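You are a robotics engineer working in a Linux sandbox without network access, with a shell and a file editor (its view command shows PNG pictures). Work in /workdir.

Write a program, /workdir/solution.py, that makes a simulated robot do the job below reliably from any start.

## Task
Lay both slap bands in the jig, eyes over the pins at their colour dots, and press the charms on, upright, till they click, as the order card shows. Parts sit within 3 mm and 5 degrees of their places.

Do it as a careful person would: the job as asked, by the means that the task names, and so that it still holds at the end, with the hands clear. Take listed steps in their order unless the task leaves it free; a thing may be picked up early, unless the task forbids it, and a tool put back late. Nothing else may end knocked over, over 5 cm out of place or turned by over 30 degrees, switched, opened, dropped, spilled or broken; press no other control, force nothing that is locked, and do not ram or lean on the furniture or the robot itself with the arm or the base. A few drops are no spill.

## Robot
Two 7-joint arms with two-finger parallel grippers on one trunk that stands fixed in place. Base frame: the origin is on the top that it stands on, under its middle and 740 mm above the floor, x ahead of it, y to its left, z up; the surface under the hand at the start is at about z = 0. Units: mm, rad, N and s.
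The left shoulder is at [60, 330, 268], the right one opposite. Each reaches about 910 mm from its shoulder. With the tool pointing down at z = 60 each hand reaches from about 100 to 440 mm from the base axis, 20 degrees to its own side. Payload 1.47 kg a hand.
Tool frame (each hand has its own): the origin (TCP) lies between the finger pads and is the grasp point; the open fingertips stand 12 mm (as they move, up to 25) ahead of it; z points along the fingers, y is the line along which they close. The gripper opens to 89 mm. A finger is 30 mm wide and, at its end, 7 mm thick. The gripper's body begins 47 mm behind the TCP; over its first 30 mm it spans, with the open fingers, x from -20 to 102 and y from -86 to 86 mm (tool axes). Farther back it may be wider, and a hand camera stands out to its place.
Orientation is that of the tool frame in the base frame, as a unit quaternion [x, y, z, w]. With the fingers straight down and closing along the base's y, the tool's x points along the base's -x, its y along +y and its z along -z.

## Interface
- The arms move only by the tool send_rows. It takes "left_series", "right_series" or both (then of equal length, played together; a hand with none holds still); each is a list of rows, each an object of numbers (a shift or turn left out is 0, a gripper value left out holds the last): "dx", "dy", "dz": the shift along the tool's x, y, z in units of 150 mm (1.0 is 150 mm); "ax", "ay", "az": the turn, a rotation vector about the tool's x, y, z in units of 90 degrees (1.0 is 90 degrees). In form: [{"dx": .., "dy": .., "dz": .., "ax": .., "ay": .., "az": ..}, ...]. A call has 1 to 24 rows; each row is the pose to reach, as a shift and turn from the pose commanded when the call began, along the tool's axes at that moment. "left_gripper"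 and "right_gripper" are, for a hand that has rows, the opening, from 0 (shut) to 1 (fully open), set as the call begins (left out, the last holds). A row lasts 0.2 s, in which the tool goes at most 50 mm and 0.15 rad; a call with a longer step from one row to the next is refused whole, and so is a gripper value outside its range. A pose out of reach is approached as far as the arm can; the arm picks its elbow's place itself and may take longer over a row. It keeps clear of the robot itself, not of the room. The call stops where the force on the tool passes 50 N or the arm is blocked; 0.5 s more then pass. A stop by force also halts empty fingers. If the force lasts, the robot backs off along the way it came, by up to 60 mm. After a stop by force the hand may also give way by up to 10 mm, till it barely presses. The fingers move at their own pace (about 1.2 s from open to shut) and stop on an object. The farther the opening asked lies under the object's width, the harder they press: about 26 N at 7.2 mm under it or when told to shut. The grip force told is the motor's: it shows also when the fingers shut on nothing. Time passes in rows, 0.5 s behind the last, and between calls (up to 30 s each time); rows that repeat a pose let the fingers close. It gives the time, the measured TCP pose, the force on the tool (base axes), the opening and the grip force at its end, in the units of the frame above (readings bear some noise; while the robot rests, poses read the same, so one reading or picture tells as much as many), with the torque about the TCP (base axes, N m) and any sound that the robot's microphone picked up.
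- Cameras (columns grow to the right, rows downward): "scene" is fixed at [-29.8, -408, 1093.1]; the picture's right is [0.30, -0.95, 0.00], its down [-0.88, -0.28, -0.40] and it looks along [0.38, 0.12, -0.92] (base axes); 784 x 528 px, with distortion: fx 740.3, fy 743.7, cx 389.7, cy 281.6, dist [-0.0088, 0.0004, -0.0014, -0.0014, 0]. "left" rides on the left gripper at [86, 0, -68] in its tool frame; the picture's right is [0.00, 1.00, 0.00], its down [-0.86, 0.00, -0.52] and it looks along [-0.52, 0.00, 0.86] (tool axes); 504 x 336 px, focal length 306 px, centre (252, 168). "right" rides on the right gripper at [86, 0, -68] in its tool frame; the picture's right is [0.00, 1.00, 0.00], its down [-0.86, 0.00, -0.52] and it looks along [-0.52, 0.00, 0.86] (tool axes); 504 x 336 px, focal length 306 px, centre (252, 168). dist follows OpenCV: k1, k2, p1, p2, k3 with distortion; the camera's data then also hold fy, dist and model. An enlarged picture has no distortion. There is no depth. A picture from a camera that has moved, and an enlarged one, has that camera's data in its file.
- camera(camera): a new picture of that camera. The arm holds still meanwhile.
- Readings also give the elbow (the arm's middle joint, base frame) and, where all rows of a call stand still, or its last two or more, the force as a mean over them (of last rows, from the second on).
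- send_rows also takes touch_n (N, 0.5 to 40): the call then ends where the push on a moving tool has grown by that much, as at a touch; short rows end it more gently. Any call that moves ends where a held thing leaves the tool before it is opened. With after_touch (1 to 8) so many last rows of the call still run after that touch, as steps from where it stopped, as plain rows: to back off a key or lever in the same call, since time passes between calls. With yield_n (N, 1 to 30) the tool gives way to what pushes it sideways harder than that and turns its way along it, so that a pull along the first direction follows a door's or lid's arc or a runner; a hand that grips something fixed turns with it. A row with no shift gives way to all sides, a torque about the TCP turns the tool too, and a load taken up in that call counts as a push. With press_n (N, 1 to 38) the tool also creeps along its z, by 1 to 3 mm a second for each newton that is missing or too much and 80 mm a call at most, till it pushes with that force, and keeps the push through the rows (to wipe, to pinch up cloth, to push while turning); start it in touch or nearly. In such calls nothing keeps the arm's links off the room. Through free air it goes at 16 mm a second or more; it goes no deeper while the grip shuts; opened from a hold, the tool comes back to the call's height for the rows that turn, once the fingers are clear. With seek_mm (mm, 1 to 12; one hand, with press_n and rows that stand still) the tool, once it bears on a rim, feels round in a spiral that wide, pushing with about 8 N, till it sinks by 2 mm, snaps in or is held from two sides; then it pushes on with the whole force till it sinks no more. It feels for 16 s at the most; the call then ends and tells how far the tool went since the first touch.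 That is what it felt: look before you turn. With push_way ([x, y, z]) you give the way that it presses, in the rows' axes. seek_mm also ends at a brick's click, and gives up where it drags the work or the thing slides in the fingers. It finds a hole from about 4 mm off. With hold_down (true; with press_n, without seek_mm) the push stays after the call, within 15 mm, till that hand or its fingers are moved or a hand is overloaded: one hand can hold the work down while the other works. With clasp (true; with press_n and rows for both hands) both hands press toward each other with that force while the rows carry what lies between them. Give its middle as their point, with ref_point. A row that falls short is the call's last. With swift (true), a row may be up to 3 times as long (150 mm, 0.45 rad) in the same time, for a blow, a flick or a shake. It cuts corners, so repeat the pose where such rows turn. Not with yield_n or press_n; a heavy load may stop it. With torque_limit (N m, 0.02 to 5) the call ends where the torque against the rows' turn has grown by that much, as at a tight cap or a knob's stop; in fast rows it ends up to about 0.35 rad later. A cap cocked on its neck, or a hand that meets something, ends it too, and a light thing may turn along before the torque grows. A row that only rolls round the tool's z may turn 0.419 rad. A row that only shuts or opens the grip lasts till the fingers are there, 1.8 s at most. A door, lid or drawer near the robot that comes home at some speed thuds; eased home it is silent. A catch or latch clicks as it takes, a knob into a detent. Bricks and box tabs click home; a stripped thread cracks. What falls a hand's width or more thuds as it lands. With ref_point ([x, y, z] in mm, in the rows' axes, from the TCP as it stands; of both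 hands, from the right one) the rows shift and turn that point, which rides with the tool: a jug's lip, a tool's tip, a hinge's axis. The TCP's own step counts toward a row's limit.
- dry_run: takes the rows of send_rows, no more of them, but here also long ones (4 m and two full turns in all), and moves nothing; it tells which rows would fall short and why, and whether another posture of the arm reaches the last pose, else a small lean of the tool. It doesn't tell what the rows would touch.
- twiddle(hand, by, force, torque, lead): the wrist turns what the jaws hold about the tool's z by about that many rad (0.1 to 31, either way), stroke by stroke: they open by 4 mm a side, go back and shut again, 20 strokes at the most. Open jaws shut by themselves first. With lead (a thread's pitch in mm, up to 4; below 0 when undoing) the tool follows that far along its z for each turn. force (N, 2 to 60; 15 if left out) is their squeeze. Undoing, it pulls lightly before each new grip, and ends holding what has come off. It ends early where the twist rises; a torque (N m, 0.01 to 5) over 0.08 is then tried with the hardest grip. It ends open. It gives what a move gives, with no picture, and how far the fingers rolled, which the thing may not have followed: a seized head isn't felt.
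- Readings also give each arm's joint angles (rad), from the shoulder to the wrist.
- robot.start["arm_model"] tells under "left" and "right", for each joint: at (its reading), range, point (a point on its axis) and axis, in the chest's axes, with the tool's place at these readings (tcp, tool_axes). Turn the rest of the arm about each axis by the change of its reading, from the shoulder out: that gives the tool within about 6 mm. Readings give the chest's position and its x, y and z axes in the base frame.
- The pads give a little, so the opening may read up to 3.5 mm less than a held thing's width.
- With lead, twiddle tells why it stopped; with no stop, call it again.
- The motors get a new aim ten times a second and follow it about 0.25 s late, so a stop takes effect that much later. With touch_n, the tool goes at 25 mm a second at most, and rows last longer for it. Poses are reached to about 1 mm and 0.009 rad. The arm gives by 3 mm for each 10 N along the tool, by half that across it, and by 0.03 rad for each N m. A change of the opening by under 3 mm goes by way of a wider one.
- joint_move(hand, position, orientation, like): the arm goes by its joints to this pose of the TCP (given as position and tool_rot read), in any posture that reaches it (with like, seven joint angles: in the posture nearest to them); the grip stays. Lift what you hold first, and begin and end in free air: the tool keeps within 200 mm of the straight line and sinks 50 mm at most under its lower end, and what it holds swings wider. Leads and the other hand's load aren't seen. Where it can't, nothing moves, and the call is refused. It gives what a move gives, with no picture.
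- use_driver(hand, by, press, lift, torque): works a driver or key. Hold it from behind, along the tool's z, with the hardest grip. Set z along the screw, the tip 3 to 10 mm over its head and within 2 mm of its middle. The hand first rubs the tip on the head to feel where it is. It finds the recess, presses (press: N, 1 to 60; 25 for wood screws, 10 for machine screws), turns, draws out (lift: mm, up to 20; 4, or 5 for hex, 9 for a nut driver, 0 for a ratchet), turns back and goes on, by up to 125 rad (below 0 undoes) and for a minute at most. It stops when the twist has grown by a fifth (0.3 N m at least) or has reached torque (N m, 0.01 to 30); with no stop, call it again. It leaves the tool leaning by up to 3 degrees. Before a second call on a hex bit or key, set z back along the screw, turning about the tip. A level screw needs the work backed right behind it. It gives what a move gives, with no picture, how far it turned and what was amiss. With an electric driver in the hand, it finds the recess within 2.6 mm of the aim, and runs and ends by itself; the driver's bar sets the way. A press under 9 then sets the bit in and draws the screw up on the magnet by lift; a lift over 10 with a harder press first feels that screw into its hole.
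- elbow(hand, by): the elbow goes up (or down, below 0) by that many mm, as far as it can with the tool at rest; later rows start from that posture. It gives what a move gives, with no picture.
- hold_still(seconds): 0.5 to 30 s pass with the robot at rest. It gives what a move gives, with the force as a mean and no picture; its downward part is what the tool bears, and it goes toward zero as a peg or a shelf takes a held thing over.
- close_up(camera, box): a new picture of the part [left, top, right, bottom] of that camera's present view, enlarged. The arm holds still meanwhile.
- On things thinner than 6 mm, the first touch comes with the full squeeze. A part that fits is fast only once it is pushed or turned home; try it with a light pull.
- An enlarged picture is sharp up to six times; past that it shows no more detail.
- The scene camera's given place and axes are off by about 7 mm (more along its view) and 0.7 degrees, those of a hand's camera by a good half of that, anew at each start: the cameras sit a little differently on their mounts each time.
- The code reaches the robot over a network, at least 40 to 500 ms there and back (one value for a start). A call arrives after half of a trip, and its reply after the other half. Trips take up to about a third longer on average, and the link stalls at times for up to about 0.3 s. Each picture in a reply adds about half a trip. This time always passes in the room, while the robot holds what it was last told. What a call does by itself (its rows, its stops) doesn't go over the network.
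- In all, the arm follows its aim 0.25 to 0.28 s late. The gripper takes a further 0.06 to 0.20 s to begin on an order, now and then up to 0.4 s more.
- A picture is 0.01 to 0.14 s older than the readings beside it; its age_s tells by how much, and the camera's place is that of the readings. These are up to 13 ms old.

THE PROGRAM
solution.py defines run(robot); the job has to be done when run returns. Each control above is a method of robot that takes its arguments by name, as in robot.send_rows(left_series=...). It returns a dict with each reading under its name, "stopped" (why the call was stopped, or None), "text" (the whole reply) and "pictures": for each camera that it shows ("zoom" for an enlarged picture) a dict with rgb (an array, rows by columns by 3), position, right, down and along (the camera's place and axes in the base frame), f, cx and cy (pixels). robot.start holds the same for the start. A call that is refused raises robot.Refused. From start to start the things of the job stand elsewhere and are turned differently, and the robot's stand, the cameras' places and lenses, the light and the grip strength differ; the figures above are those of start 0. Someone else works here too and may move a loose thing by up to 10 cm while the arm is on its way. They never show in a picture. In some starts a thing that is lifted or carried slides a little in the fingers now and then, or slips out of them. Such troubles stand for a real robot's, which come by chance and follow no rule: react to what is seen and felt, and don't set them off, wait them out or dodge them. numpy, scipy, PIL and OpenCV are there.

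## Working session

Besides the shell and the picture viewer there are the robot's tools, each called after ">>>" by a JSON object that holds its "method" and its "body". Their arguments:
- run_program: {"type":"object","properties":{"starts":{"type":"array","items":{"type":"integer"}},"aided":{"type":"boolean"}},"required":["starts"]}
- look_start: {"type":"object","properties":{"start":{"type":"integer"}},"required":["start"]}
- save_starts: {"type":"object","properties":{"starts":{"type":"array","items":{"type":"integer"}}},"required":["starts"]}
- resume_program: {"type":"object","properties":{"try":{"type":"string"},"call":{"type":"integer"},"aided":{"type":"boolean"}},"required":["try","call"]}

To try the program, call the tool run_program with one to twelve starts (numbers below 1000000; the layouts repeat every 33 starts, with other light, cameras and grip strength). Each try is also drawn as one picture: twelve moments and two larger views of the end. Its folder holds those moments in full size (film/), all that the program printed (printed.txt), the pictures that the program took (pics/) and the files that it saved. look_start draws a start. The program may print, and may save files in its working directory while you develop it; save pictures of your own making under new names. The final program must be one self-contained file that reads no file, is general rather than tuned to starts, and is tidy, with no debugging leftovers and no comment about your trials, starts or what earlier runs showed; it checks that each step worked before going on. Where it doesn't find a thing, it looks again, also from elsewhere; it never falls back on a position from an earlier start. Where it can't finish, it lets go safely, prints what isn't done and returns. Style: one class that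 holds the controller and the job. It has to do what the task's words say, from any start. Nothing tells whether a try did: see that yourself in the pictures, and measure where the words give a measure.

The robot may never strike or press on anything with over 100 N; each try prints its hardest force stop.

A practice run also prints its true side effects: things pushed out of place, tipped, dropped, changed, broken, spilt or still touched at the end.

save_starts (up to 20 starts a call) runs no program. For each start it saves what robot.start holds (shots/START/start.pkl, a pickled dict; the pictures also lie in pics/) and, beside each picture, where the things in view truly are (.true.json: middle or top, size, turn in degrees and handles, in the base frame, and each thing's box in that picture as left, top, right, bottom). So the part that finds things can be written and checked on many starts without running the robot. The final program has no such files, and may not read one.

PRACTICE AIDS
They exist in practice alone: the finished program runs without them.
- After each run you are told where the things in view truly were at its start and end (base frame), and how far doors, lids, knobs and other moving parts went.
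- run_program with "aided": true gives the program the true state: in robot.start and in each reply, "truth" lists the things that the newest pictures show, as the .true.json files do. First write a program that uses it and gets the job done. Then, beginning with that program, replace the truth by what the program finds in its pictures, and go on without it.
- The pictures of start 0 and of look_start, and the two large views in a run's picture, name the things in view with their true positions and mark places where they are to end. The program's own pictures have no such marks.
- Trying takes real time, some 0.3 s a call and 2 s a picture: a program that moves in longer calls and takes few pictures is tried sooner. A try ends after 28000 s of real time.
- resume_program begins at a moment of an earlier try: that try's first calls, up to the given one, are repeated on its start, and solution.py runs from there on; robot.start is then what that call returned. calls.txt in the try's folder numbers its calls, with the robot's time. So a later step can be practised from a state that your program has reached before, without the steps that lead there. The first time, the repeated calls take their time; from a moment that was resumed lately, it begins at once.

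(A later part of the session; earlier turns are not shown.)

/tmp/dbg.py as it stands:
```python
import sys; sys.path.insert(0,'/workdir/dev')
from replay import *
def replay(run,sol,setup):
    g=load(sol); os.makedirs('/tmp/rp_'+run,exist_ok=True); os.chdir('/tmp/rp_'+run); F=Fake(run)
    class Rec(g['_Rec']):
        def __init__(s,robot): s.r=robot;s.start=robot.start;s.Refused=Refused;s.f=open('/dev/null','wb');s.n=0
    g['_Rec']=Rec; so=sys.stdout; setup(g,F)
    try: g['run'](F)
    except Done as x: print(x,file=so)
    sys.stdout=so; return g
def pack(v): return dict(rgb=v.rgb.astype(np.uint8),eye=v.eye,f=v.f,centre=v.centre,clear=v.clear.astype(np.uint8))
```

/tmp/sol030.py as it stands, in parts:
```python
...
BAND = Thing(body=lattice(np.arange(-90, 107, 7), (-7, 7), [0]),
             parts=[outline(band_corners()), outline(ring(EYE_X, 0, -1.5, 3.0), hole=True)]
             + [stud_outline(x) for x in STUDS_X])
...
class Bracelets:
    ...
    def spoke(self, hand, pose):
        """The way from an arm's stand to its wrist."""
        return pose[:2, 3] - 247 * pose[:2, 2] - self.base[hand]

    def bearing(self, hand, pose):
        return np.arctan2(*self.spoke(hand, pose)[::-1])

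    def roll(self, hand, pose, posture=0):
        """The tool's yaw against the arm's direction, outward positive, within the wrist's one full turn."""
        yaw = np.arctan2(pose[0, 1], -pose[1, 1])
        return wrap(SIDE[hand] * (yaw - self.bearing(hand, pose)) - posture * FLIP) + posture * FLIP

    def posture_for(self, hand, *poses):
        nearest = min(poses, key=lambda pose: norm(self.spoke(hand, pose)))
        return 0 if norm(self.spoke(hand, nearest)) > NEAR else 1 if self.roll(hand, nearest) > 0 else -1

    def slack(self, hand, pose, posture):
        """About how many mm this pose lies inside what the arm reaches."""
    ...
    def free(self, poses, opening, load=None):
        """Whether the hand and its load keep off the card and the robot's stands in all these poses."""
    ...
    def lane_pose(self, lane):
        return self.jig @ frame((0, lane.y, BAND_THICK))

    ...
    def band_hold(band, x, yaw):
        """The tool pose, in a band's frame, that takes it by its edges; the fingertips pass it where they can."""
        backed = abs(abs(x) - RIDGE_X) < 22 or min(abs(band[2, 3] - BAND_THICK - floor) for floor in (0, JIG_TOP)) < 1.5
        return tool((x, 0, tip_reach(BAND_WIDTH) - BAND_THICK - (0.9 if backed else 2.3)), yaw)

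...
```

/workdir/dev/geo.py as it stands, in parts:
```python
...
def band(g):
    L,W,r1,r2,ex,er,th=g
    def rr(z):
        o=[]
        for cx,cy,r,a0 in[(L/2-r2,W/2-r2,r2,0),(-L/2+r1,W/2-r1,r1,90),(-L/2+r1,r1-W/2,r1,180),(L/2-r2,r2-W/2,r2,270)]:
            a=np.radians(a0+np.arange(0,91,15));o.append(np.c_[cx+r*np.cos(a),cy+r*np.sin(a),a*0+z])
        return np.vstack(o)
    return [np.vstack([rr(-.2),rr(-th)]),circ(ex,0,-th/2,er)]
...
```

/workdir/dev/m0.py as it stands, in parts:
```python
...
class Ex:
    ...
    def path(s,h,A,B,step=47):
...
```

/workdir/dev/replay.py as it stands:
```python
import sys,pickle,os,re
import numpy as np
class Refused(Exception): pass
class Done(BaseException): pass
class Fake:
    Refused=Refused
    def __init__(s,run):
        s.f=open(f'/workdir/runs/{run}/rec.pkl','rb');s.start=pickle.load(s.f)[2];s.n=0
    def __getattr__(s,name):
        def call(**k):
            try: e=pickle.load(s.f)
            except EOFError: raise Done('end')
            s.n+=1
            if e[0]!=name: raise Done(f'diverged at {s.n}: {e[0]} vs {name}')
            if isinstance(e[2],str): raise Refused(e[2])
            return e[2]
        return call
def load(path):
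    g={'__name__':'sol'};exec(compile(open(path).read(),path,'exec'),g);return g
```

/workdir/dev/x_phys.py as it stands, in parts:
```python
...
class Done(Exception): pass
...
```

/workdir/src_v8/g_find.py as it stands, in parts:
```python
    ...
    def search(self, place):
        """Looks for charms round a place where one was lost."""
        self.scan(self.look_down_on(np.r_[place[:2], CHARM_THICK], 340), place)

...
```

```bash
cd /workdir; python3 dev/an.py 030 2>&1 | grep == | cut -c1-200; L=runs/030_start217/log.txt; grep -n "Setback" $L | head -3; n=$(grep -n "Setback" $L | head -1 | cut -d: -f1); sed -n "$((n-22)),$((n+2))p" $L | cut -c1-190; cat src/f_ctrl.py | sed -n 1,312p
```

```text
== 030_start201 real 833 sim 703.6 | Both bands are laid and all charms are on. | survey 2 joint 5 refused 0 relay 0 seek 8 press 3 twist 2 bandtry 3 chkF 0 pop 0 minstud 0.7
== 030_start205 real 1043 sim 1007.8 | Both bands are laid and all charms are on. | survey 2 joint 8 refused 0 relay 3 seek 8 press 1 twist 1 bandtry 5 chkF 0 pop 0 minstud 0.7
== 030_start210 real 1117 sim 1110.9 | Both bands are laid and all charms are on. | survey 3 joint 6 refused 0 relay 2 seek 6 press 2 twist 0 bandtry 2 chkF 0 pop 0 minstud 0.66
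== 030_start212 real 871 sim 757.5 | Both bands are laid and all charms are on. | survey 2 joint 15 refused 0 relay 2 seek 7 press 1 twist 1 bandtry 2 chkF 0 pop 0 minstud 0.65
== 030_start214 real 1054 sim 896.1 | Both bands are laid and all charms are on. | survey 3 joint 9 refused 0 relay 6 seek 3 press 3 twist 1 bandtry 3 chkF 0 pop 0 minstud 0.58
== 030_start217 real 527 sim 440.5 | Not done: band 2, charm 1 of band 2, charm 2 of band 2, char | survey 2 joint 3 refused 0 relay 0 seek 0 press 1 twist 1 bandtry 1 chkF 0 pop 0 minstud 0.62
== 030_start222 real 1354 sim 909.1 | Not done: charm 7 of band 1 | survey 8 joint 6 refused 0 relay 1 seek 6 press 2 twist 1 bandtry 2 chkF 0 pop 0 minstud 0.76
== 030_start223 real 1211 sim 1158.0 | Not done: band 1 | survey 10 joint 7 refused 0 relay 4 seek 4 press 1 twist 2 bandtry 3 chkF 1 pop 0 minstud 0.59
== 030_start225 real 813 sim 708.9 | Both bands are laid and all charms are on. | survey 2 joint 3 refused 0 relay 3 seek 4 press 3 twist 0 bandtry 2 chkF 0 pop 0 minstud 0.75
== 030_start226 real 918 sim 875.4 | Both bands are laid and all charms are on. | survey 2 joint 3 refused 0 relay 5 seek 8 press 2 twist 1 bandtry 2 chkF 0 pop 0 minstud 0.76
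== 030_start228 real 860 sim 763.1 | Both bands are laid and all charms are on. | survey 2 joint 5 refused 0 relay 1 seek 8 press 0 twist 0 bandtry 3 chkF 0 pop 0 minstud 0.49
== 030_start229 real 1056 sim 950.8 | Both bands are laid and all charms are on. | survey 2 joint 8 refused 0 relay 4 seek 7 press 2 twist 0 bandtry 4 chkF 0 pop 0 minstud 0.82
98:Setback: no hand reaches both the band and its lane
102:Setback: no hand reaches both the band and its lane
106:Setback: no hand reaches both the band and its lane
   fit seat_band BAND 399.7 -112.3 94.7 y-178.20 t0.8 d[-12.2   0.3   0.4] s0.95 [1.0, 0.0, 0.0, 0.0, 0.8, 1.0, 1.0, 0.9, 1.0]
   fit follow_jig JIG 308.0 -113.8 20.2 y-178.34 t0.1 d[-0.9 -0.3  0.2] s0.73 [0.2, 1.0, 1.0, 0.0, 0.0, 0.0, 0.0]
#85 t101.3 seat_band/travel R6 [264.3, -149.8, 55.8] F[0.8, 0.6, -0.3] w25.1  
#86 t102.3 seat_band/settle R2 [263.9, -151.1, 56.4] F[0.4, 0.2, -0.7] w25.1  
#87 t103.3 seat_band/settle R2 [264.2, -151.0, 56.5] F[-0.5, 0.4, -0.6] w25.1  
#88 t104.4 seat_band/settle R2 [264.2, -151.0, 56.4] F[0.7, 0.0, 0.7] w25.1  
#89 t106.9 lay_band/seat_band R9 [264.1, -150.8, 45.4] F[-1.3, -0.3, 0.4] w25.1 {'touch_n': 3.0} ["stopped in row 9 (right hand): the force on the tool changed by as much as was asked; the c
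#90 t108.1 let_go/grip R1 [264.8, -150.4, 45.4] F[0.9, 0.5, 0.3] w36.0 {'gripper': 0.4} 
#91 t109.6 lay_band/let_go R4 [264.4, -150.7, 65.5] F[0.9, -0.4, 0.4] w36.0  
#93 t113.1 check_band/look_down_on R14 [308.6, -152.8, 156.5] F[-0.1, -0.7, 0.3] w88.6 {'gripper': 1.0} 
#94 pic check_band/look_down_on right [0, 0, 504, 336]
   fit follow_jig JIG 307.1 -114.6 20.1 y-178.13 t0.0 d[0.9 0.7 0.1] s0.71 [0.3, 0.6, 0.9, 0.8, 0.7, 0.8, 1.0]
   fit check_band BAND 308.4 -150.1 23.6 y-178.20 t0.0 d[-0.2 -0.4  0.6] s0.81 [1.0, 0.5, 0.6, 0.9, 1.0, 1.0, 0.9, 0.7, 0.8]
#96 t118.1 check_band/look_down_on R20 [308.6, -147.9, 155.6] F[0.5, 0.1, 0.7] w88.6 {'gripper': 1.0} 
#97 t119.3 check_band/look_down_on R3 [308.7, -147.9, 155.3] F[-0.4, -0.3, -0.3] w88.6 {'gripper': 1.0} 
#98 pic check_band/look_down_on right [0, 0, 504, 336]
   fit follow_jig JIG 307.0 -113.4 20.4 y-178.14 t0.0 d[ 0.  -1.2  0.4] s0.76 [0.4, 0.8, 1.0, 0.8, 0.6, 1.0, 0.0]
   fit check_band BAND 308.3 -149.4 23.8 y-178.13 t0.0 d[-0.1 -0.   0.8] s0.83 [1.0, 0.7, 0.8, 0.8, 1.0, 1.0, 0.8, 0.7, 0.8]
   check_band True cpu0.1
#100 t123.7 find_band/look_down_on R16 [299.2, -388.6, 226.2] F[-0.9, 0.1, 0.4] w88.6 {'gripper': 1.0} 
#101 pic find_band/look_down_on right [0, 0, 504, 336]
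   find_band 200.4 -369.8 18.6 y-100.64 t2.2 cpu0.3
Setback: no hand reaches both the band and its lane
#103 t125.2 find_band/look_down_on R2 [299.2, -388.4, 225.0] F[0.0, -0.2, 0.8] w88.6 {'gripper': 1.0} 
#104 pic find_band/look_down_on right [0, 0, 504, 336]


# ---------------------------------------------------------------- the robot and the job

OPEN, CHARM_OPENING, BAND_OPENING = 89.0, 32.0, 36.0
CARRY, HOVER, AIRY, HIGH = 82.0, 100.0, 220.0, 340.0
NEAR, FAR, ROLL = 212.0, 700.0, rad(165)
FLIP = rad(140)
WRIST = lattice((-75, 0, 60, 110), (-55, 0, 55), (-110, -160, -210))
BAND_HOLDS = (0, -20, 20, -44, 44, -70, 70, -94, 84)
PUSHES = (18.0, 26.0, 34.0)
ATTEMPTS = 6


@lru_cache(maxsize=None)
def hand_corners(opening):
    """Points on the outside of the hand and its camera, in tool axes."""
    wide = 42 + opening / 2
    return np.vstack([finger_corners(opening, 1), finger_corners(opening, -1),
                      lattice((-20, 0, 20), np.linspace(-wide, wide, 5), (-47, -77)),
                      lattice((60, 102), (-45, 0, 45), (-47, -77))])


def underfoot(pose, obstacles, margin=1.5):
    """How many of the obstacle points (x, y, top) the fingertips would meet in taking a charm."""
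    along, across = np.abs((obstacles[:, :2] - pose[:2, 3]) @ pose[:2, :2]).T
    return int(((along < 15 + margin) & (across > CHARM_WIDTH / 2 - margin) & (across < CHARM_OPENING / 2 + 7 + margin)
                & (obstacles[:, 2] > pose[2, 3] - tip_reach(CHARM_OPENING) - 1.5)).sum())


def disc_points(place, top, radii=(5, 10)):
    return np.vstack([ring(place[0], place[1], top, radius, np.arange(0, 360, 15)) for radius in radii])


class Bracelets:
    """Drives both arms through the job. A step that fails raises an error and is taken up anew;
    poses that failed are barred till a LookupError tells that no others are left.

    An arm works in one of three postures: 0 is the plain one; in 1 and -1 the wrist is flipped
    outward, one way round or the other, so that the hand reaches close to the arm's own stand.
    """

    def __init__(self, robot):
        self.robot, self.now = robot, robot.start
        self.base = {hand: np.array(robot.start['arm_model'][hand]['point'][0][:2]) for hand in SIDE}
        self.seat = {hand: np.eye(4) for hand in SIDE}
        self.mount, self.sightings = {}, {hand: {} for hand in SIDE}
        for hand in SIDE:
            self.place_camera(hand, robot.start['pictures'][hand])
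        self.aim = {hand: self.pose(hand) for hand in SIDE}
        self.posture, self.barred = dict.fromkeys(SIDE, 0), []
        self.hand, self.held, self.stud = 'left', None, Thing()
        self.jig, self.jig_known = None, False
        self.card = self.table = self.room = None
        self.table_colour, self.calibrated = {}, set()
        self.lanes = [Thing(y=y, colour=None, band=None, laid=False, done=False, failures=0) for y in LANES]
        self.slots, self.designs, self.charms, self.fallen, self.views, self.leads = [], [], [], [], [], []
        self.spots, self.surveys, self.tips, self.reviewed = np.empty((0, 3)), 0, 0, False

    # ------------------------------------------------------------ what an arm can do

    def pose(self, hand=None):
        hand = hand or self.hand
        return frame(self.now[hand + '_position'], Rotation.from_quat(self.now[hand + '_tool_rot']).as_rotvec())

    def opening(self, hand=None):
        return self.now[(hand or self.hand) + '_width']

    def spoke(self, hand, pose):
        """The way from an arm's stand to its wrist."""
        return pose[:2, 3] - 247 * pose[:2, 2] - self.base[hand]

    def bearing(self, hand, pose):
        return np.arctan2(*self.spoke(hand, pose)[::-1])

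    def roll(self, hand, pose, posture=0):
        """The tool's yaw against the arm's direction, outward positive, within the wrist's one full turn."""
        yaw = np.arctan2(pose[0, 1], -pose[1, 1])
        return wrap(SIDE[hand] * (yaw - self.bearing(hand, pose)) - posture * FLIP) + posture * FLIP

    def posture_for(self, hand, *poses):
        nearest = min(poses, key=lambda pose: norm(self.spoke(hand, pose)))
        return 0 if norm(self.spoke(hand, nearest)) > NEAR else 1 if self.roll(hand, nearest) > 0 else -1

    def slack(self, hand, pose, posture):
        """About how many mm this pose lies inside what the arm reaches."""
        radius, roll = norm(self.spoke(hand, pose)), self.roll(hand, pose, posture)
        limits = (norm(self.spoke(OTHER[hand], pose)) - 185,
                  60 * (ROLL - abs(roll - posture * np.interp(radius, (200, 300), (FLIP, rad(170))))))
        if not posture:
            return min(*limits, radius - NEAR, FAR - radius)
        swing = np.interp(radius, (130, 260, 420), (1.3, 0.87, 0.52)) + posture * SIDE[hand] * self.bearing(hand, pose)
        return min(*limits, 100 * swing, radius - np.clip(109 + 40 * abs(wrap(roll)), 129, 182), 420 - radius,
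                   440 - pose[0, 3])

    def free(self, poses, opening, load=None):
        """Whether the hand and its load keep off the card and the robot's stands in all these poses."""
        corners = hand_corners(round(opening)) if load is None else np.vstack([hand_corners(round(opening)), load])
        points = np.vstack([carry(pose, corners) for pose in poses])
        stands = [(base, 62) for base in self.base.values()] + [((0, 0), 55)]
        low = points[points[:, 2] < 330, :2]
        if any((norm(low - place, axis=1) < radius).any() for place, radius in stands):
            return False
        if self.card is None:
            return True
        points = np.vstack([points] + [carry(pose, WRIST) for pose in poses])
        local = carry(inv(self.card), points)
        beside = (local[:, 0] < CARD_FACE[0, 0] - 10) | (local[:, 0] > CARD_FACE[-1, 0] + 10)
        return bool((beside | (local[:, 2] > 10) | (points[:, 2] > carry(self.card, CARD_FACE)[:, 2].max() + 20)).all())

    def within(self, hand, pose, opening, posture=0, load=None):
        """Whether this hand should be able to come down to the pose, and has not failed to."""
        return (self.slack(hand, pose, posture) > 0
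                and not any(who == hand and apart(pose, bad) < 10 and abs(wrap(heading(pose) - heading(bad))) < 0.3
                            for who, bad in self.barred)
                and self.free([raised(pose, by) for by in (0, 35, 70)], opening, load))

    # ------------------------------------------------------------ moving

    def line(self, hand, start, goal, step=45.0, posture=None):
        """Poses from start to goal, a row apart; they bend round the arm's stand and slow down at the end.

        The tool turns the short way or, given a posture, the way that the wrist can.
        """
        turns = [SIDE[hand] * self.roll(hand, pose, posture or 0) + self.bearing(hand, pose) for pose in (start, goal)]
        yaw = wrap(turns[1] - turns[0]) if posture is None else turns[1] - turns[0]
        lean = turn_between(level((0, 0, 0), yaw) @ start, goal)
        places = np.linspace(start[:3, 3], goal[:3, 3], 60)
        spokes = places[:, :2] - self.base[hand]
        radii = norm(spokes, axis=1)
        places[:, :2] += spokes * np.maximum(min(radii[0], radii[-1], 300) / radii - 1, 0)[:, None]
        run = np.r_[0, np.cumsum(norm(np.diff(places, axis=0), axis=1) + 1e-9)]
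        count = max(1, np.ceil(run[-1] / step), np.ceil((abs(yaw) + norm(lean)) / 0.145))
        poses = []
        for share in np.r_[np.arange(1, count), count - 0.35, count] / count:
            pose = level((0, 0, 0), yaw * share) @ start @ frame(turn=lean * share)
            pose[:3, 3] = [np.interp(share * run[-1], run, column) for column in places.T]
            poses.append(pose)
        return poses

    def routes(self, goal, opening):
        """Ways up, across and to the goal that keep the working hand and its load off the room."""
        def moved(pose, x=None, z=0.0):
            return frame((0 if x is None else x - pose[0, 3], 0, max(0.0, z - pose[2, 3]))) @ pose

        start = self.aim[self.hand]
        load = carry(self.held.grasp, self.held.points) if self.held else None
        if apart(start, goal) < 6 and norm(turn_between(start, goal)) < 0.1:
            yield self.line(self.hand, start, goal, 30.0)
        for z in (CARRY, HIGH):
            first, last = moved(start, z=z), moved(goal, z=z)
            for vias in ([], [moved(first, 340)], [moved(last, 340)], [moved(first, 340), moved(last, 340)]):
                stops = [start, first, *vias, last, goal]
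                legs = [self.line(self.hand, a, b, posture=self.posture[self.hand])
                        if np.abs(a - b).max() > 1e-6 else [] for a, b in zip(stops, stops[1:])]
                if self.free(sum(legs[1:], [goal]), opening, load):
                    yield sum(legs, []) or [goal]

    @staticmethod
    def rows(origin, poses):
        rows, last = [], np.zeros(3)
        for pose in poses:
            turn = turn_between(origin, pose)
            lap = 2 * np.pi * turn / max(norm(turn), 1e-9)
            last = min((turn, turn - lap, turn + lap), key=lambda other: norm(other - last))
            step = np.r_[carry(inv(origin), pose[:3, 3]) / 150, last / (np.pi / 2)]
            rows.append(dict(zip(('dx', 'dy', 'dz', 'ax', 'ay', 'az'), map(float, step))))
        return rows

    def reachable(self, poses):
        """Asks the robot whether the working hand could follow these poses from where it is."""
        few = poses[::-1][::len(poses) // 24 + 1][::-1]
        try:
            reply = self.robot.dry_run(**{self.hand + '_series': self.rows(self.aim[self.hand], few)})
        except self.robot.Refused:
            return False
        return 'short' not in reply['text']

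    def play(self, paths, opening=None, **options):
        """Sends each hand along its poses and minds what is heard and felt. Returns whether they ran to the end."""
        count = max(map(len, paths.values()))
        paths = {hand: [self.aim[hand]] + poses + poses[-1:] * (count - len(poses)) for hand, poses in paths.items()}
        for first in range(0, count, 20):
            call = {hand + '_series': self.rows(poses[first], poses[first + 1:first + 21])
                    for hand, poses in paths.items()}
            if opening is not None:
                call.update({hand + '_gripper': opening / OPEN for hand in paths})
            self.now = self.robot.send_rows(**call, **options)
            heard = self.now['text'].partition('heard')[2].partition('\n')[0]
            if 'snap' in heard or 'pop' in heard:
                self.stud.clicked = heard.rfind('snap') > heard.rfind('pop')
            if self.now['stopped']:
                break
        for hand, poses in paths.items():
            self.follow(hand, poses[-1], unsure=self.now['stopped'] or 'press_n' in options)
        self.mind_load()
        misses = [norm(self.pose(hand)[:3, 3] - poses[-1][:3, 3]) for hand, poses in paths.items()]
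        return not self.now['stopped'] and max(misses) < 12

    def mind_load(self):
        if self.held and ('left the tool' in (self.now['stopped'] or '') or self.opening() < self.held.width - 5):
            self.held = None
            self.leads.append(self.pose())
            raise RuntimeError('the thing slipped out of the fingers')

    def follow(self, hand, goal, unsure):
        """Updates the pose about which the hand's landings scatter; short moves average the scatter out."""
        miss = carry(inv(goal), self.pose(hand)[:3, 3])
        share = 1.0 if unsure or norm(miss) > 3 else min(1.0, 0.4 + norm(goal[:3, 3] - self.aim[hand][:3, 3]) / 200)
        self.aim[hand] = goal @ frame(share * miss, share * turn_between(goal, self.pose(hand)))

    def move(self, goal, step=45.0, **options):
        return self.play({self.hand: self.line(self.hand, self.aim[self.hand], goal, step)}, **options)

    def rise(self, height, step=45.0):
        if self.aim[self.hand][2, 3] < height - 3:
            self.move(raised(self.aim[self.hand], height - self.aim[self.hand][2, 3]), step)

    def grip(self, opening):
        self.play({self.hand: [self.aim[self.hand]]}, opening)

    def settle(self, goal, points, tolerance):
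        """Corrects the hand till these points of it (tool axes) stand over their places at the goal."""
        for _ in range(3):
            if norm((carry(self.aim[self.hand], points) - carry(goal, points))[:, :2], axis=1).max() > tolerance:
                self.move(goal)

    def drifted(self):
        """Whether the working arm's elbow and wrist have wandered far from their posture."""
        joints = self.now[self.hand + '_joint angles']
        return abs(joints[2]) > 1.1 or abs(joints[4] - np.pi * self.posture[self.hand]) > 1.0

    def take_posture(self, posture, goal):
        """Sets the joints anew, in free air on the arm's own side, with the wrist turned as for the goal."""
        hand, side = self.hand, SIDE[self.hand]
        place = np.r_[self.base[hand] + (237, side * 166), AIRY]
        ahead = self.bearing(hand, frame(place))
        roll = np.clip(self.roll(hand, goal, posture), 3.0 * posture - 2.8, 3.0 * posture + 2.8)
        there = tool(place, ahead + side * self.roll(hand, self.pose()))
        if not self.try_routes(there):
            self.rise(AIRY)
        like = [0.6 * posture - side * ahead, -0.3, -0.5 * posture, 2.4, 2.95 * posture,
                0.9 - 1.8 * abs(posture), roll - 2.9 * posture]
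        turn = Rotation.from_matrix(tool(place, ahead + side * roll)[:3, :3]).as_quat()
        for _ in range(10):
            with suppress(self.robot.Refused):
                self.now = self.robot.joint_move(hand=hand, position=place.tolist(), orientation=turn.tolist(),
                                                 like=[float(angle) for angle in like])
                break
        wrist = self.now[hand + '_joint angles'][4]
        self.aim[hand], self.posture[hand] = self.pose(), int(np.sign(wrist)) * (abs(wrist) > np.pi / 2)
        self.mind_load()
        if self.now['stopped']:
            raise RuntimeError(f"the change of posture ended early: {self.now['stopped']}")

    def try_routes(self, goal, opening=None, onward=None):
        """Goes to the goal by the first route that the arm agrees to, along with a further pose behind it."""
        further = [] if onward is None else self.line(self.hand, goal, onward)
        for poses in islice(self.routes(goal, opening or self.opening()), 3):
            if self.reachable(poses + further):
                if not self.play({self.hand: poses}, opening):
                    self.barred.append((self.hand, goal))
                    raise RuntimeError(f"the move ended early: {self.now['stopped'] or 'out of reach'}")
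                return True
        return False

    def go(self, goal, opening=None, onward=None, posture=None):
        """Brings the working hand to the goal, by way of a new posture if need be. Returns whether it could."""
        stale = posture != self.posture[self.hand] or self.drifted() and apart(self.pose(), goal) > 60
        if (posture is None or not stale) and self.try_routes(goal, opening, onward):
            return True
        posture = self.posture_for(self.hand, goal) if posture is None else posture
        self.take_posture(posture, goal)
        return self.posture[self.hand] == posture and self.try_routes(goal, opening, onward)

    def travel(self, goal, opening=None, onward=None, posture=None):
        if not self.go(goal, opening, onward, posture):
            self.barred.append((self.hand, goal))
            raise RuntimeError('no way to the next pose')

    def park(self, hand):
        goal = tool(np.r_[self.base[hand] + (50, SIDE[hand] * 390), 300], SIDE[hand] * rad(60))
        if apart(self.pose(hand), goal) > 20:
            self.hand = hand
            if not self.go(goal, posture=0):
                raise RuntimeError(f'the {hand} hand could not be parked')

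    def use(self, hand):
        """Parks the other hand and makes this the working one."""
        self.park(OTHER[hand])
        self.hand = hand

    @contextmanager
    def other_hand(self):
        """Lets the other hand work for a while, as this one keeps its load."""
        hand, held = self.hand, self.held
        self.hand, self.held = OTHER[hand], None
        try:
            yield
        finally:
            self.hand, self.held = hand, held

    # ------------------------------------------------------------ looking

    def place_camera(self, hand, picture):
        """The pose told for a picture's camera, less the steady offset that it shows against the tool's readings."""
        told, pose = camera_pose(picture), self.pose(hand)
        self.sightings[hand][pose.tobytes()] = (told[:3, 3] - carry(pose, CAMERA_PLACE), turn_between(pose, told))
        offset, turn = np.median(list(self.sightings[hand].values()), 0)
        self.mount[hand] = frame(CAMERA_PLACE, turn)
        return frame(-offset) @ told
```

```bash
cd /workdir && cat > /tmp/q4.py <<'E'
import sys,pickle; sys.path.insert(0,'/tmp')
from dbg import *
import numpy as np
so=sys.stdout
def setup(g,F):
    B=g['Bracelets']; o=B.band_plans
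    def bp(self,band,lane):
        r=list(o(self,band,lane))
        if not r:
            print('base',self.base,file=so)
            for hand in ('right','left'):
              for x in g['BAND_HOLDS']:
                for yaw in (0,np.pi):
                    hold=self.band_hold(band,x,yaw); a,b=band@hold,self.lane_pose(lane)@hold
                    p=self.posture_for(hand,a,b)
                    if hand=='right': print(hand,x,round(yaw),'p',p,'r',[int(np.linalg.norm(self.spoke(hand,q))) for q in (a,b)],'roll',[int(np.degrees(self.roll(hand,q,p))) for q in (a,b)],'bear',[int(np.degrees(self.bearing(hand,q))) for q in (a,b)],'slack',[int(self.slack(hand,q,p)) for q in (a,b)],'free',[self.free([q],36) for q in (a,b)],'rel0',int(self.slack(hand,b,0)),file=so)
            raise Done('stop')
        return r
    B.band_plans=bp
class Done2(BaseException): pass
replay('030_start217','/tmp/sol030.py',setup)
E
timeout 200 python3 /tmp/q4.py 2>&1 | grep "^right\|^base" | head -19
```

```text
base {'left': array([ 60., 330.]), 'right': array([  60., -330.])}
right 0 0 p 1 r [145, 352] roll [84, 223] bear [-15, 45] slack [-22, -13] free [True, True] rel0 30
right 0 3 p -1 r [145, 352] roll [-95, -316] bear [-15, 45] slack [-29, 19] free [True, True] rel0 126
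right -20 0 p 1 r [145, 367] roll [92, 221] bear [-7, 43] slack [-28, -12] free [True, True] rel0 28
right -20 3 p -1 r [145, 367] roll [-87, -318] bear [-7, 43] slack [-24, 17] free [True, True] rel0 129
right 20 0 p 1 r [149, 338] roll [77, 226] bear [-23, 48] slack [-13, -14] free [True, True] rel0 32
right 20 3 p -1 r [149, 338] roll [-102, -313] bear [-23, 48] slack [-31, 22] free [True, True] rel0 124
right -44 0 p 1 r [148, 385] roll [101, 219] bear [1, 41] slack [-31, -12] free [True, True] rel0 25
right -44 3 p -1 r [148, 385] roll [-78, 39] bear [1, 41] slack [-14, -46] free [True, True] rel0 131
right 44 0 p 1 r [156, 322] roll [68, 229] bear [-32, 51] slack [0, -15] free [True, True] rel0 35
right 44 3 p -1 r [156, 322] roll [-111, -310] bear [-32, 51] slack [-25, 25] free [True, True] rel0 110
right -70 0 p 1 r [156, 405] roll [111, 217] bear [10, 38] slack [-25, -12] free [True, True] rel0 23
right -70 3 p -1 r [156, 405] roll [-68, 37] bear [10, 38] slack [0, -44] free [True, True] rel0 134
right 70 0 p 1 r [167, 305] roll [60, 233] bear [-40, 54] slack [16, -18] free [True, True] rel0 39
right 70 3 p -1 r [167, 305] roll [-119, -306] bear [-40, 54] slack [-14, 29] free [True, True] rel0 93
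right -94 0 p 1 r [166, 425] roll [119, 215] bear [18, 36] slack [-15, -12] free [True, True] rel0 21
right -94 3 p -1 r [166, 425] roll [-60, 35] bear [18, 36] slack [14, -41] free [True, True] rel0 136
right 84 0 p 1 r [174, 297] roll [56, 235] bear [-44, 57] slack [26, -20] free [True, True] rel0 42
right 84 3 p -1 r [174, 297] roll [-123, -304] bear [-44, 57] slack [-7, 30] free [True, True] rel0 85
```

```bash
cd /workdir && grep -l "JOINT seat_band" runs/0[12][0-9]_*/log.txt runs/030*/log.txt 2>/dev/null | wc -l; grep -h -A2 "JOINT seat_band" runs/02[0-9]_*/log.txt runs/030*/log.txt | cut -c1-150 | head -8; L=runs/030_start223/log.txt; grep -n "Setback\|While\|check_band [TF]\|heard: \(pop\|thud\)" $L | cut -c1-140; n=$(grep -n "check_band False" $L | head -1 | cut -d: -f1); sed -n "$((n-90)),$((n+45))p" $L | grep -v "refit\|measure_on_stud right" | cut -c1-170
```

```text
0
103:   check_band True cpu0.2
142:   check_band True cpu0.2
294:Setback: the thing slipped out of the fingers
566:Setback: the charm has shifted in the fingers
568:While recovering: the thing slipped out of the fingers
594:Setback: what seemed a fallen charm is none
836:Setback: the thing slipped out of the fingers
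951:   check_band False cpu1.1
959:Setback: the thing slipped out of the fingers
1000:Setback: a band was not found
1028:Setback: a band was not found
1145:Setback: a band was not found
1220:   check_band True cpu1.0
#646 t799.3 let_go/grip R1 [318.2, -193.5, 51.6] F[-0.4, -0.9, -1.2] w31.7 {'gripper': 0.36} 
#647 t800.8 seat_charm/let_go R4 [319.0, -193.3, 71.2] F[0.7, 0.3, 0.0] w31.7  
#649 t802.0 hover/travel R2 [318.1, -193.8, 99.4] F[0.3, -1.0, -0.7] w31.7 {'gripper': 0.36} 
#650 pic fasten/find_stud right [0, 0, 504, 336]
   fit find_stud BAND 244.3 -176.2 23.0 y166.70 t0.0 d[-0.1  0.4 -0. ] s1.00 [1.0, 1.0, 0.0, 0.0, 0.0, 0.0, 0.0, 0.0, 0.0]
   measure_on_stud slot0 d0 askew-0.07 off[0.2 0.3] clickedTrue cpu0.1
#653 t807.6 use/park R20 [204.0, -584.4, 231.7] F[0.0, -0.9, 0.2] w31.7  
#654 t810.1 use/park R9 [110.5, -720.5, 300.4] F[0.6, 0.3, -0.9] w31.7  
#656 t815.0 check_band/look_down_on L20 [209.4, 30.8, 187.5] F[-0.5, 1.4, 0.1] w88.6 {'gripper': 1.0} 
#657 t817.1 check_band/look_down_on L6 [242.2, -179.2, 153.8] F[0.5, 0.3, 0.3] w88.6 {'gripper': 1.0} 
#658 pic check_band/look_down_on left [0, 0, 504, 336]
   fit follow_jig JIG 252.4 -140.7 20.7 y166.56 t0.0 d[ 0.2 -0.3  0.7] s0.65 [0.2, 0.6, 0.9, 0.8, 0.6, 0.8, 0.8]
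   fit check_band BAND 244.3 -175.7 25.1 y166.52 t0.0 d[-0.3  0.   2.1] s0.79 [1.0, 0.6, 0.0, 0.0, 0.0, 0.0, 0.0, 0.0, 0.0]
#660 t822.2 check_band/look_down_on L20 [244.7, -172.8, 156.0] F[-0.5, -0.3, 0.2] w88.6 {'gripper': 1.0} 
#661 t823.5 check_band/look_down_on L3 [244.3, -172.8, 156.3] F[-0.1, -0.1, -0.7] w88.6 {'gripper': 1.0} 
#662 pic check_band/look_down_on left [0, 0, 504, 336]
   fit follow_jig JIG 253.0 -140.7 20.9 y166.63 t0.0 d[-0.6 -0.1  0.9] s0.75 [0.6, 0.7, 0.9, 0.8, 0.8, 0.8, 0.0]
   fit check_band BAND 244.7 -175.4 25.2 y166.54 t0.0 d[ 0.1 -0.3  2.2] s0.78 [1.0, 0.6, 0.0, 0.0, 0.0, 0.0, 0.0, 0.0, 0.0]
#663 pic check_band/measure_on_stud left [300, 97, 426, 181]
   measure_on_stud slot0 d0 askew-0.39 off[-1.   0.5] clickedTrue cpu0.1
#664 pic check_band/measure_on_stud left [259, 97, 385, 181]
   measure_on_stud slot1 d1 askew-0.32 off[-0.8  0.7] clickedTrue cpu0.1
#665 pic check_band/measure_on_stud left [219, 96, 345, 180]
   measure_on_stud slot2 d2 askew-0.53 off[-0.3  0.5] clickedTrue cpu0.1
#666 pic check_band/measure_on_stud left [178, 96, 304, 180]
   measure_on_stud slot3 d1 askew0.07 off[-0.   0.5] clickedTrue cpu0.2
#667 pic check_band/measure_on_stud left [137, 96, 263, 180]
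   measure_on_stud slot4 d2 askew-0.56 off[0.3 0.3] clickedTrue cpu0.2
#668 pic check_band/measure_on_stud left [96, 96, 222, 180]
   measure_on_stud slot5 d3 askew-0.11 off[0.7 0.5] clickedTrue cpu0.1
#669 pic check_band/measure_on_stud left [55, 96, 181, 180]
   measure_on_stud slot6 d0 askew0.28 off[0.9 0.3] clickedTrue cpu0.1
   fit check_band BAND 244.6 -175.6 24.9 y166.52 t0.1 d[ 0.1 -0.1  1.9] s0.61 [1.0, 0.2, 0.0, 0.0, 0.0, 0.0, 0.0, 0.0, 0.0]
   check_band False cpu1.1
#671 t829.8 hover/travel L12 [244.7, -175.6, 120.4] F[-0.1, -1.0, 0.4] w35.5 {'gripper': 0.4} 
#672 pic _run_code/lay_band left [0, 0, 504, 336]
   fit lay_band BAND 244.6 -175.9 25.3 y166.48 t0.1 d[0.  0.3 0.4] s1.00 [1.0, 0.0, 0.0, 0.0, 0.0, 0.0, 0.0, 0.0, 0.0]
#673 t831.6 lay_band/take L4 [244.1, -175.4, 58.6] F[0.7, 0.6, 0.2] w35.5 {'gripper': 0.4} 
#674 t833.4 lay_band/take L6 [242.9, -175.5, 44.6] F[-0.1, -0.3, 0.1] w35.5 {'touch_n': 5.0} 
#675 t835.2 take/grip L1 [243.2, -175.7, 45.1] F[-0.7, 0.7, 2.8] w25.3 {'gripper': 0.19} 
#677 t837.7 seat_band/travel L5 [301.1, -151.9, 115.6] F[0.3, -0.5, 0.3] w16.4  ['stopped in row 5 (left hand): the held thing left the tool; the commanded pose is now th
Setback: the thing slipped out of the fingers
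#679 t841.6 find_band/look_down_on L14 [297.7, -166.8, 248.4] F[0.1, -1.0, 0.2] w88.7 {'gripper': 1.0} 
#680 pic find_band/look_down_on left [0, 0, 504, 336]
#682 t843.4 find_band/look_down_on L3 [323.6, -179.6, 286.9] F[-0.9, 1.1, 0.8] w88.7 {'gripper': 1.0} 
#683 pic find_band/look_down_on left [0, 0, 504, 336]
#685 t848.0 look_down_on/take_posture L17 [298.3, 496.2, 220.2] F[0.5, -0.1, 0.6] w88.7  
#686 t849.6 JOINT find_band/look_down_on/take_posture left like[-0.6, -0.3, -0.0, 2.4, 0.0, 0.9, 2.5] got[-0.8, -0.6, 0.1, 2.6, 0.1, 1.2, 2.4] 
#688 t853.8 find_band/look_down_on L16 [252.8, -133.5, 244.9] F[0.7, 0.1, 0.2] w88.7 {'gripper': 1.0} 
#689 pic find_band/look_down_on left [0, 0, 504, 336]
#691 t858.4 survey/take_posture L16 [294.0, 495.9, 219.8] F[0.5, -1.0, -0.4] w88.7  
#692 t859.5 JOINT find_band/survey/take_posture left like[-0.6, -0.3, -0.0, 2.4, 0.0, 0.9, 2.5] got[-0.8, -0.6, 0.1, 2.6, 0.1, 1.2, 2.4] 
#693 t861.0 survey/rise L4 [297.3, 496.0, 339.3] F[0.0, 0.3, 0.2] w88.7  
#694 t862.1 survey/rise R2 [110.3, -719.4, 339.5] F[0.4, -0.6, -0.1] w31.7  
#695 t866.8 find_band/survey L20 [316.4, 624.4, 341.5] F[-1.1, 0.5, -0.2] w88.7 R20 [319.4, -725.7, 342.5] F[0.1, -0.3, -0.2] w88.8 {'gripper': 1.0} 
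#696 t870.9 find_band/survey L17 [331.4, 726.1, 343.3] F[-0.1, -0.7, -0.2] w88.7 R17 [330.1, -726.2, 343.4] F[0.7, -0.1, 0.0] w88.8 {'gripper': 1.0} 
#697 pic find_band/survey left [0, 0, 504, 336]
#698 pic find_band/survey right [0, 0, 504, 336]
#699 t873.6 find_band/survey L7 [329.7, 496.2, 343.4] F[0.1, 0.2, 0.1] w88.7 R7 [331.2, -496.4, 342.3] F[-0.3, -1.5, 0.2] w88.8 {'gripper': 1.0} 
#700 pic find_band/survey left [0, 0, 504, 336]
#701 pic find_band/survey right [0, 0, 504, 336]
#702 t876.2 find_band/survey L7 [329.8, 236.7, 343.2] F[0.3, 1.2, -0.2] w88.7 R7 [329.7, -236.8, 342.9] F[0.2, 0.1, 0.8] w88.8 {'gripper': 1.0} 
#703 pic find_band/survey left [0, 0, 504, 336]
#704 pic find_band/survey right [0, 0, 504, 336]
#705 t878.0 find_band/survey L3 [330.0, 191.1, 342.9] F[-0.4, 0.6, 0.0] w88.7 R3 [330.0, -191.3, 342.9] F[0.4, 0.1, 0.0] w88.8 {'gripper': 1.0} 
#706 pic find_band/survey left [0, 0, 504, 336]
#707 pic find_band/survey right [0, 0, 504, 336]
   survey [] cpu0.5
#708 t882.9 find_band/survey L14 [460.8, 721.2, 342.6] F[0.5, -0.6, -0.7] w88.7 R14 [459.0, -724.2, 340.6] F[-0.4, -0.6, 0.2] w88.8 {'gripper': 1.0} ['left hand out of re
#709 t883.9 find_band/survey L2 [460.8, 721.3, 342.7] F[-0.3, 0.1, -0.1] w88.7 R2 [459.6, -724.6, 339.8] F[0.3, -0.3, -0.1] w88.8 {'gripper': 1.0} ['left hand out of reac
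#710 pic find_band/survey left [0, 0, 504, 336]
#711 pic find_band/survey right [0, 0, 504, 336]
#712 t886.3 find_band/survey L4 [469.0, 591.1, 341.5] F[0.0, 0.4, 1.1] w88.7 R4 [471.2, -591.1, 342.6] F[0.5, -0.2, -0.2] w88.8 {'gripper': 1.0} 
#713 pic find_band/survey left [0, 0, 504, 336]
#714 pic find_band/survey right [0, 0, 504, 336]
#715 t888.9 find_band/survey L7 [469.5, 331.4, 342.9] F[0.7, 0.5, 0.0] w88.7 R7 [468.5, -331.2, 343.2] F[0.4, -0.6, -0.7] w88.8 {'gripper': 1.0} 
#716 pic find_band/survey left [0, 0, 504, 336]
#717 pic find_band/survey right [0, 0, 504, 336]
#718 t891.2 find_band/survey L5 [469.5, 192.0, 342.9] F[-0.2, 0.2, 0.0] w88.7 R5 [469.2, -192.1, 342.9] F[0.8, 0.8, 0.2] w88.8 {'gripper': 1.0} 
```

```bash
cd /workdir && python3 - <<'E'
import re,glob,numpy as np
A=[]
for f in glob.glob('runs/02[79]_*/log.txt')+glob.glob('runs/030_*/log.txt'):
    for l in open(f):
        m=re.search(r'fit check_band BAND .*d\[\s*(\S+)\s+(\S+)\s+(\S+?)\s*\] s(\S+) \[(.*)\]',l)
        if m:
            ag=[float(x) for x in m[5].split(',')]
            A.append([float(m[i]) for i in (1,2,3,4)]+[sum(ag[2:])==0])
A=np.array(A)
for k in (0,1):
    B=A[A[:,4]==k]; print('filled',k,len(B),'xy',np.percentile(np.hypot(B[:,0],B[:,1]),[50,95,100]).round(1),'z',np.percentile(B[:,2],[0,50,95,99,100]).round(1))
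E
L=runs/030_start222/log.txt; n=$(grep -n "Setback" $L | head -1 | cut -d: -f1); sed -n "$((n-5)),$((n+32))p" $L | cut -c1-170; grep -n "survey \[" $L | cut -c1-150; sed -n 170,260p src/g_find.py
```

```text
filled 0 150 xy [0.5 0.9 1.1] z [0.  0.8 1.4 1.5 1.9]
filled 1 149 xy [0.6 0.9 1.1] z [0.6 1.4 2.  2.2 2.2]
#523 t551.5 take/settle R2 [506.8, -544.0, 43.2] F[0.2, 0.5, 0.7] w32.2  
#524 t553.3 bring_charm/take R6 [507.4, -545.1, 27.3] F[-0.9, -0.8, -0.3] w32.2 {'touch_n': 5.0} 
#525 t554.2 bring_charm/take R2 [505.9, -544.4, 28.3] F[0.8, -0.5, 0.3] w32.2 {'touch_n': 5.0} 
#526 t556.1 take/grip R1 [505.9, -544.4, 28.3] F[0.0, 0.0, 0.4] w19.9 {'gripper': 0.13} 
#528 t560.6 seat_charm/travel R20 [433.2, -224.8, 95.2] F[0.2, -0.7, 0.2] w11.7  ['stopped in row 20 (right hand): the held thing left the tool; the commanded pose is now
Setback: the thing slipped out of the fingers
#529 t561.5 recover/rise R2 [433.5, -226.5, 101.2] F[-1.0, -0.4, -0.5] w11.7  
#531 t563.2 search/look_down_on R5 [439.9, -235.7, 258.6] F[-0.2, 1.0, -1.2] w88.9 {'gripper': 1.0} 
#532 pic search/look_down_on right [0, 0, 504, 336]
#533 pic search/scan right [189, 105, 277, 164]
   charm 4 397.6 -231.3 33.2 y124.62 t0.0 s0.981 k1.044 [0.04 0.06]
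#534 pic search/scan right [124, 169, 208, 225]
#535 pic search/scan right [251, 45, 344, 108]
   charm 3 396.0 -154.4 28.5 y160.60 t0.0 s0.979 k0.999 [0.35 0.22]
#536 pic search/scan right [228, 66, 320, 127]
#537 pic search/scan right [65, 120, 153, 178]
   plan_charm d5 right p0 cost0.0 slot8 397.8 -650.4 29.0 y-7.82 t0.0 > 266.6 -185.9 51.4 y160.60 t0.0 cpu0.0
#539 t570.5 hover/travel R19 [398.5, -651.5, 97.7] F[0.2, 0.0, 0.4] w32.4 {'gripper': 0.36} 
#540 pic bring_charm/measure_charm right [174, 103, 342, 215]
   charm 5 396.8 -650.1 10.0 y172.11 t0.0 s0.988 k1.054 [0.04 0.03]
   plan_charm d5 right p0 cost0.0 slot8 396.8 -650.1 28.4 y-7.89 t0.0 > 266.6 -185.9 51.4 y160.60 t0.0 cpu0.0
#541 t572.0 bring_charm/take R3 [396.7, -649.4, 42.7] F[0.2, -0.2, -0.3] w32.4 {'gripper': 0.36} 
#542 t573.7 bring_charm/take R6 [396.6, -649.2, 27.5] F[-0.5, 0.3, -0.6] w32.4 {'touch_n': 5.0} 
#543 t575.6 take/grip R1 [396.6, -649.5, 27.6] F[0.2, 0.5, 0.8] w19.9 {'gripper': 0.13} 
#545 t580.2 seat_charm/travel R20 [303.3, -269.3, 95.0] F[-0.3, -0.2, -0.3] w19.9  
#546 t581.7 seat_charm/travel R5 [266.4, -187.0, 99.7] F[-0.2, 0.7, -0.1] w19.9  
#547 pic seat_charm/measure_held right [200, 202, 326, 286]
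   refit 266.1 -186.7 82.2 y-19.34 t0.4 d[-0.1  0.1  0.1] s0.99 like0.97 [1.0, 1.0, 1.0, 1.0, 1.0]
#548 pic seat_charm/find_stud right [0, 0, 504, 336]
   fit find_stud BAND 310.8 -200.7 23.1 y-19.49 t0.0 d[-1.4  0.8  0.1] s0.93 [1.0, 0.8, 0.0, 1.0, 0.0, 0.0, 0.0, 0.0, 0.0]
#549 t583.3 bring_charm/seat_charm R4 [266.3, -184.1, 57.6] F[-0.7, 0.4, 0.3] w19.9  
#550 t584.2 seat_charm/settle R2 [266.2, -185.2, 58.5] F[0.4, 0.3, -0.1] w19.9  
#551 t586.5 bring_charm/seat_charm R9 [266.7, -185.3, 50.8] F[0.2, 0.4, 0.5] w19.9 {'touch_n': 4.0} ['heard: snap', "stopped in row 8 (right hand): the force on the tool 
#552 t587.6 let_go/grip R1 [266.6, -185.5, 50.6] F[0.9, -0.5, -0.2] w31.9 {'gripper': 0.36} 
#553 t589.0 seat_charm/let_go R4 [266.0, -186.2, 70.6] F[0.2, 0.1, -0.8] w31.9  
#555 t590.0 hover/travel R2 [262.8, -184.6, 99.6] F[0.9, -0.2, -1.1] w31.9 {'gripper': 0.36} 
#556 pic fasten/find_stud right [0, 0, 504, 336]
   fit find_stud BAND 310.6 -200.6 23.0 y-19.51 t0.0 d[-1.   0.3 -0. ] s0.89 [1.0, 0.8, 0.0, 0.0, 0.0, 0.0, 0.0, 0.0, 0.0]
13:   survey [] cpu0.1
245:   survey [0, 0, 1, 1, 2, 2, 2, 3, 4, 4, 5, 6, 7, 8] cpu23.0
874:   survey [] cpu23.7
998:   survey [] cpu21.4
1083:   survey [] cpu16.3
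1360:   survey [] cpu26.0
1491:   survey [] cpu18.0
1615:   survey [] cpu17.9
    def search(self, place):
        """Looks for charms round a place where one was lost."""
        self.scan(self.look_down_on(np.r_[place[:2], CHARM_THICK], 340), place)

    def scan(self, view, near=None):
        """Enlarges each spot of this view that may be a charm and notes the charms of the order."""
        hide(view, carry(self.card, CARD_FACE), 8)
        places, strengths = spots(view, CHARM_WIDTH, CHARM_THICK)
        wanted = (on_map(self.table, places) > 0.5) & (strengths > (0.05 if self.surveys < 3 else 0.035))
        for base in self.base.values():
            wanted &= norm(places[:, :2] - base, axis=1) > 80
        if near is not None:
            wanted &= norm(places[:, :2] - near[:2], axis=1) < 170
        self.spots = np.vstack([self.spots, places[wanted & (strengths > 0.075)]])
        taken = [self.slot_pose(slot)[:3, 3] for slot in self.slots if slot.charm]

        def known(place):
            pixel, distance = project(view, place)
            others = taken + [carry(charm.pose, CHARM_MIDDLE) for charm in self.charms + self.fallen]
            return any(norm(pixel - project(view, other)[0]) < 16 * view.f / distance for other in others)

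        for index in np.nonzero(wanted)[0]:
            if not wanted[index] or known(places[index]):
                continue
            distance = project(view, places[index])[1]
            zoom = self.look(places[index], min(6.0, distance / 60), view.hand)
            shown = wanted & [visible(zoom, project(zoom, ring(*place, 16))[0]).all() for place in places]
            wanted &= ~shown
            for charm in recognise(zoom, self.designs, distance):
                charm.pose = at_height(zoom, charm.pose, size_up(zoom, charm).pose[2, 3].clip(10, 33))
                noted = taken + [other.pose[:3, 3] for other in self.charms]
                if all(norm(charm.pose[:2, 3] - place[:2]) > 12 for place in noted):
                    charm.clutter = self.clutter(zoom, charm.pose)
                    self.charms.append(charm)
            for place in places[shown]:
                height = CHARM_THICK + JIG_TOP * self.over_jig(place)
                pose = None if known(place) else find_fallen([zoom], ground(zoom, project(zoom, place)[0], height))
                if pose is not None:
                    middle = carry(pose, CHARM_MIDDLE)
                    shift = ground(zoom, project(zoom, middle)[0], height) - middle
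                    self.fallen.append(Thing(pose=frame(shift) @ pose))

    def clutter(self, view, pose):
        """Points round a charm where the view shows something else than the bare table."""
        points = lattice(*[np.arange(-36, 37, 2.0)] * 2, [0]) + (*pose[:2, 3], BOARD_TOP / 2)
        others = Thing(**{**vars(view), 'clear': view.clear.copy()})
        hide(others, carry(pose, CHARM_BODY), 2.5)
        pixels, _ = project(view, points)
        bare = bare_table(view, self.table_colour[view.hand])
        covered = ndimage.binary_opening(~bare & (others.clear > 0.5), iterations=2)
        return points[sample(covered.astype(np.float32), pixels) > 0.5] + (0, 0, BOARD_TOP / 2)

    def measure_charm(self, design, point):
        """The charm of this design near a point under the hand, or None."""
        view = self.look(point, 3.0)
        taken = [project(view, self.slot_pose(slot)[:3, 3])[0] for slot in self.slots if slot.charm]
        pixel, distance = project(view, point)
        found = [charm for charm in recognise(view, self.designs, distance) if charm.design is design
                 and all(norm(charm.pixel - other) > 8 * view.f / distance for other in taken)]
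        if not found:
            return None
        charm = size_up(view, min(found, key=lambda c: norm(c.pixel - pixel)))
        charm.pose = at_height(view, charm.pose, charm.pose[2, 3] - min(0.0, carry(charm.pose, CHARM_BODY)[:, 2].min()))
        if tilt(charm.pose) < LEANING and charm.pose[2, 3] < CHARM_LEVELS[1]:
            board = (norm(self.clutter(view, charm.pose)[:, :2] - charm.pose[:2, 3], axis=1) < 20).sum()
            height = charm.pose[2, 3] + np.interp(board, (0, 80), (-2.5, 2.5))
            charm.pose = at_height(view, charm.pose, np.clip(height, *CHARM_LEVELS[:2]))
        charm.pose = laid_flat(view, charm.pose, CHARM_LEVELS)
        charm.clutter = self.clutter(view, charm.pose)
        return charm

    def lane_pose(self, lane):
        return self.jig @ frame((0, lane.y, BAND_THICK))

    def slot_pose(self, slot):
        return self.lane_pose(slot.lane) @ frame((slot.x, 0, CHARM_THICK))
```

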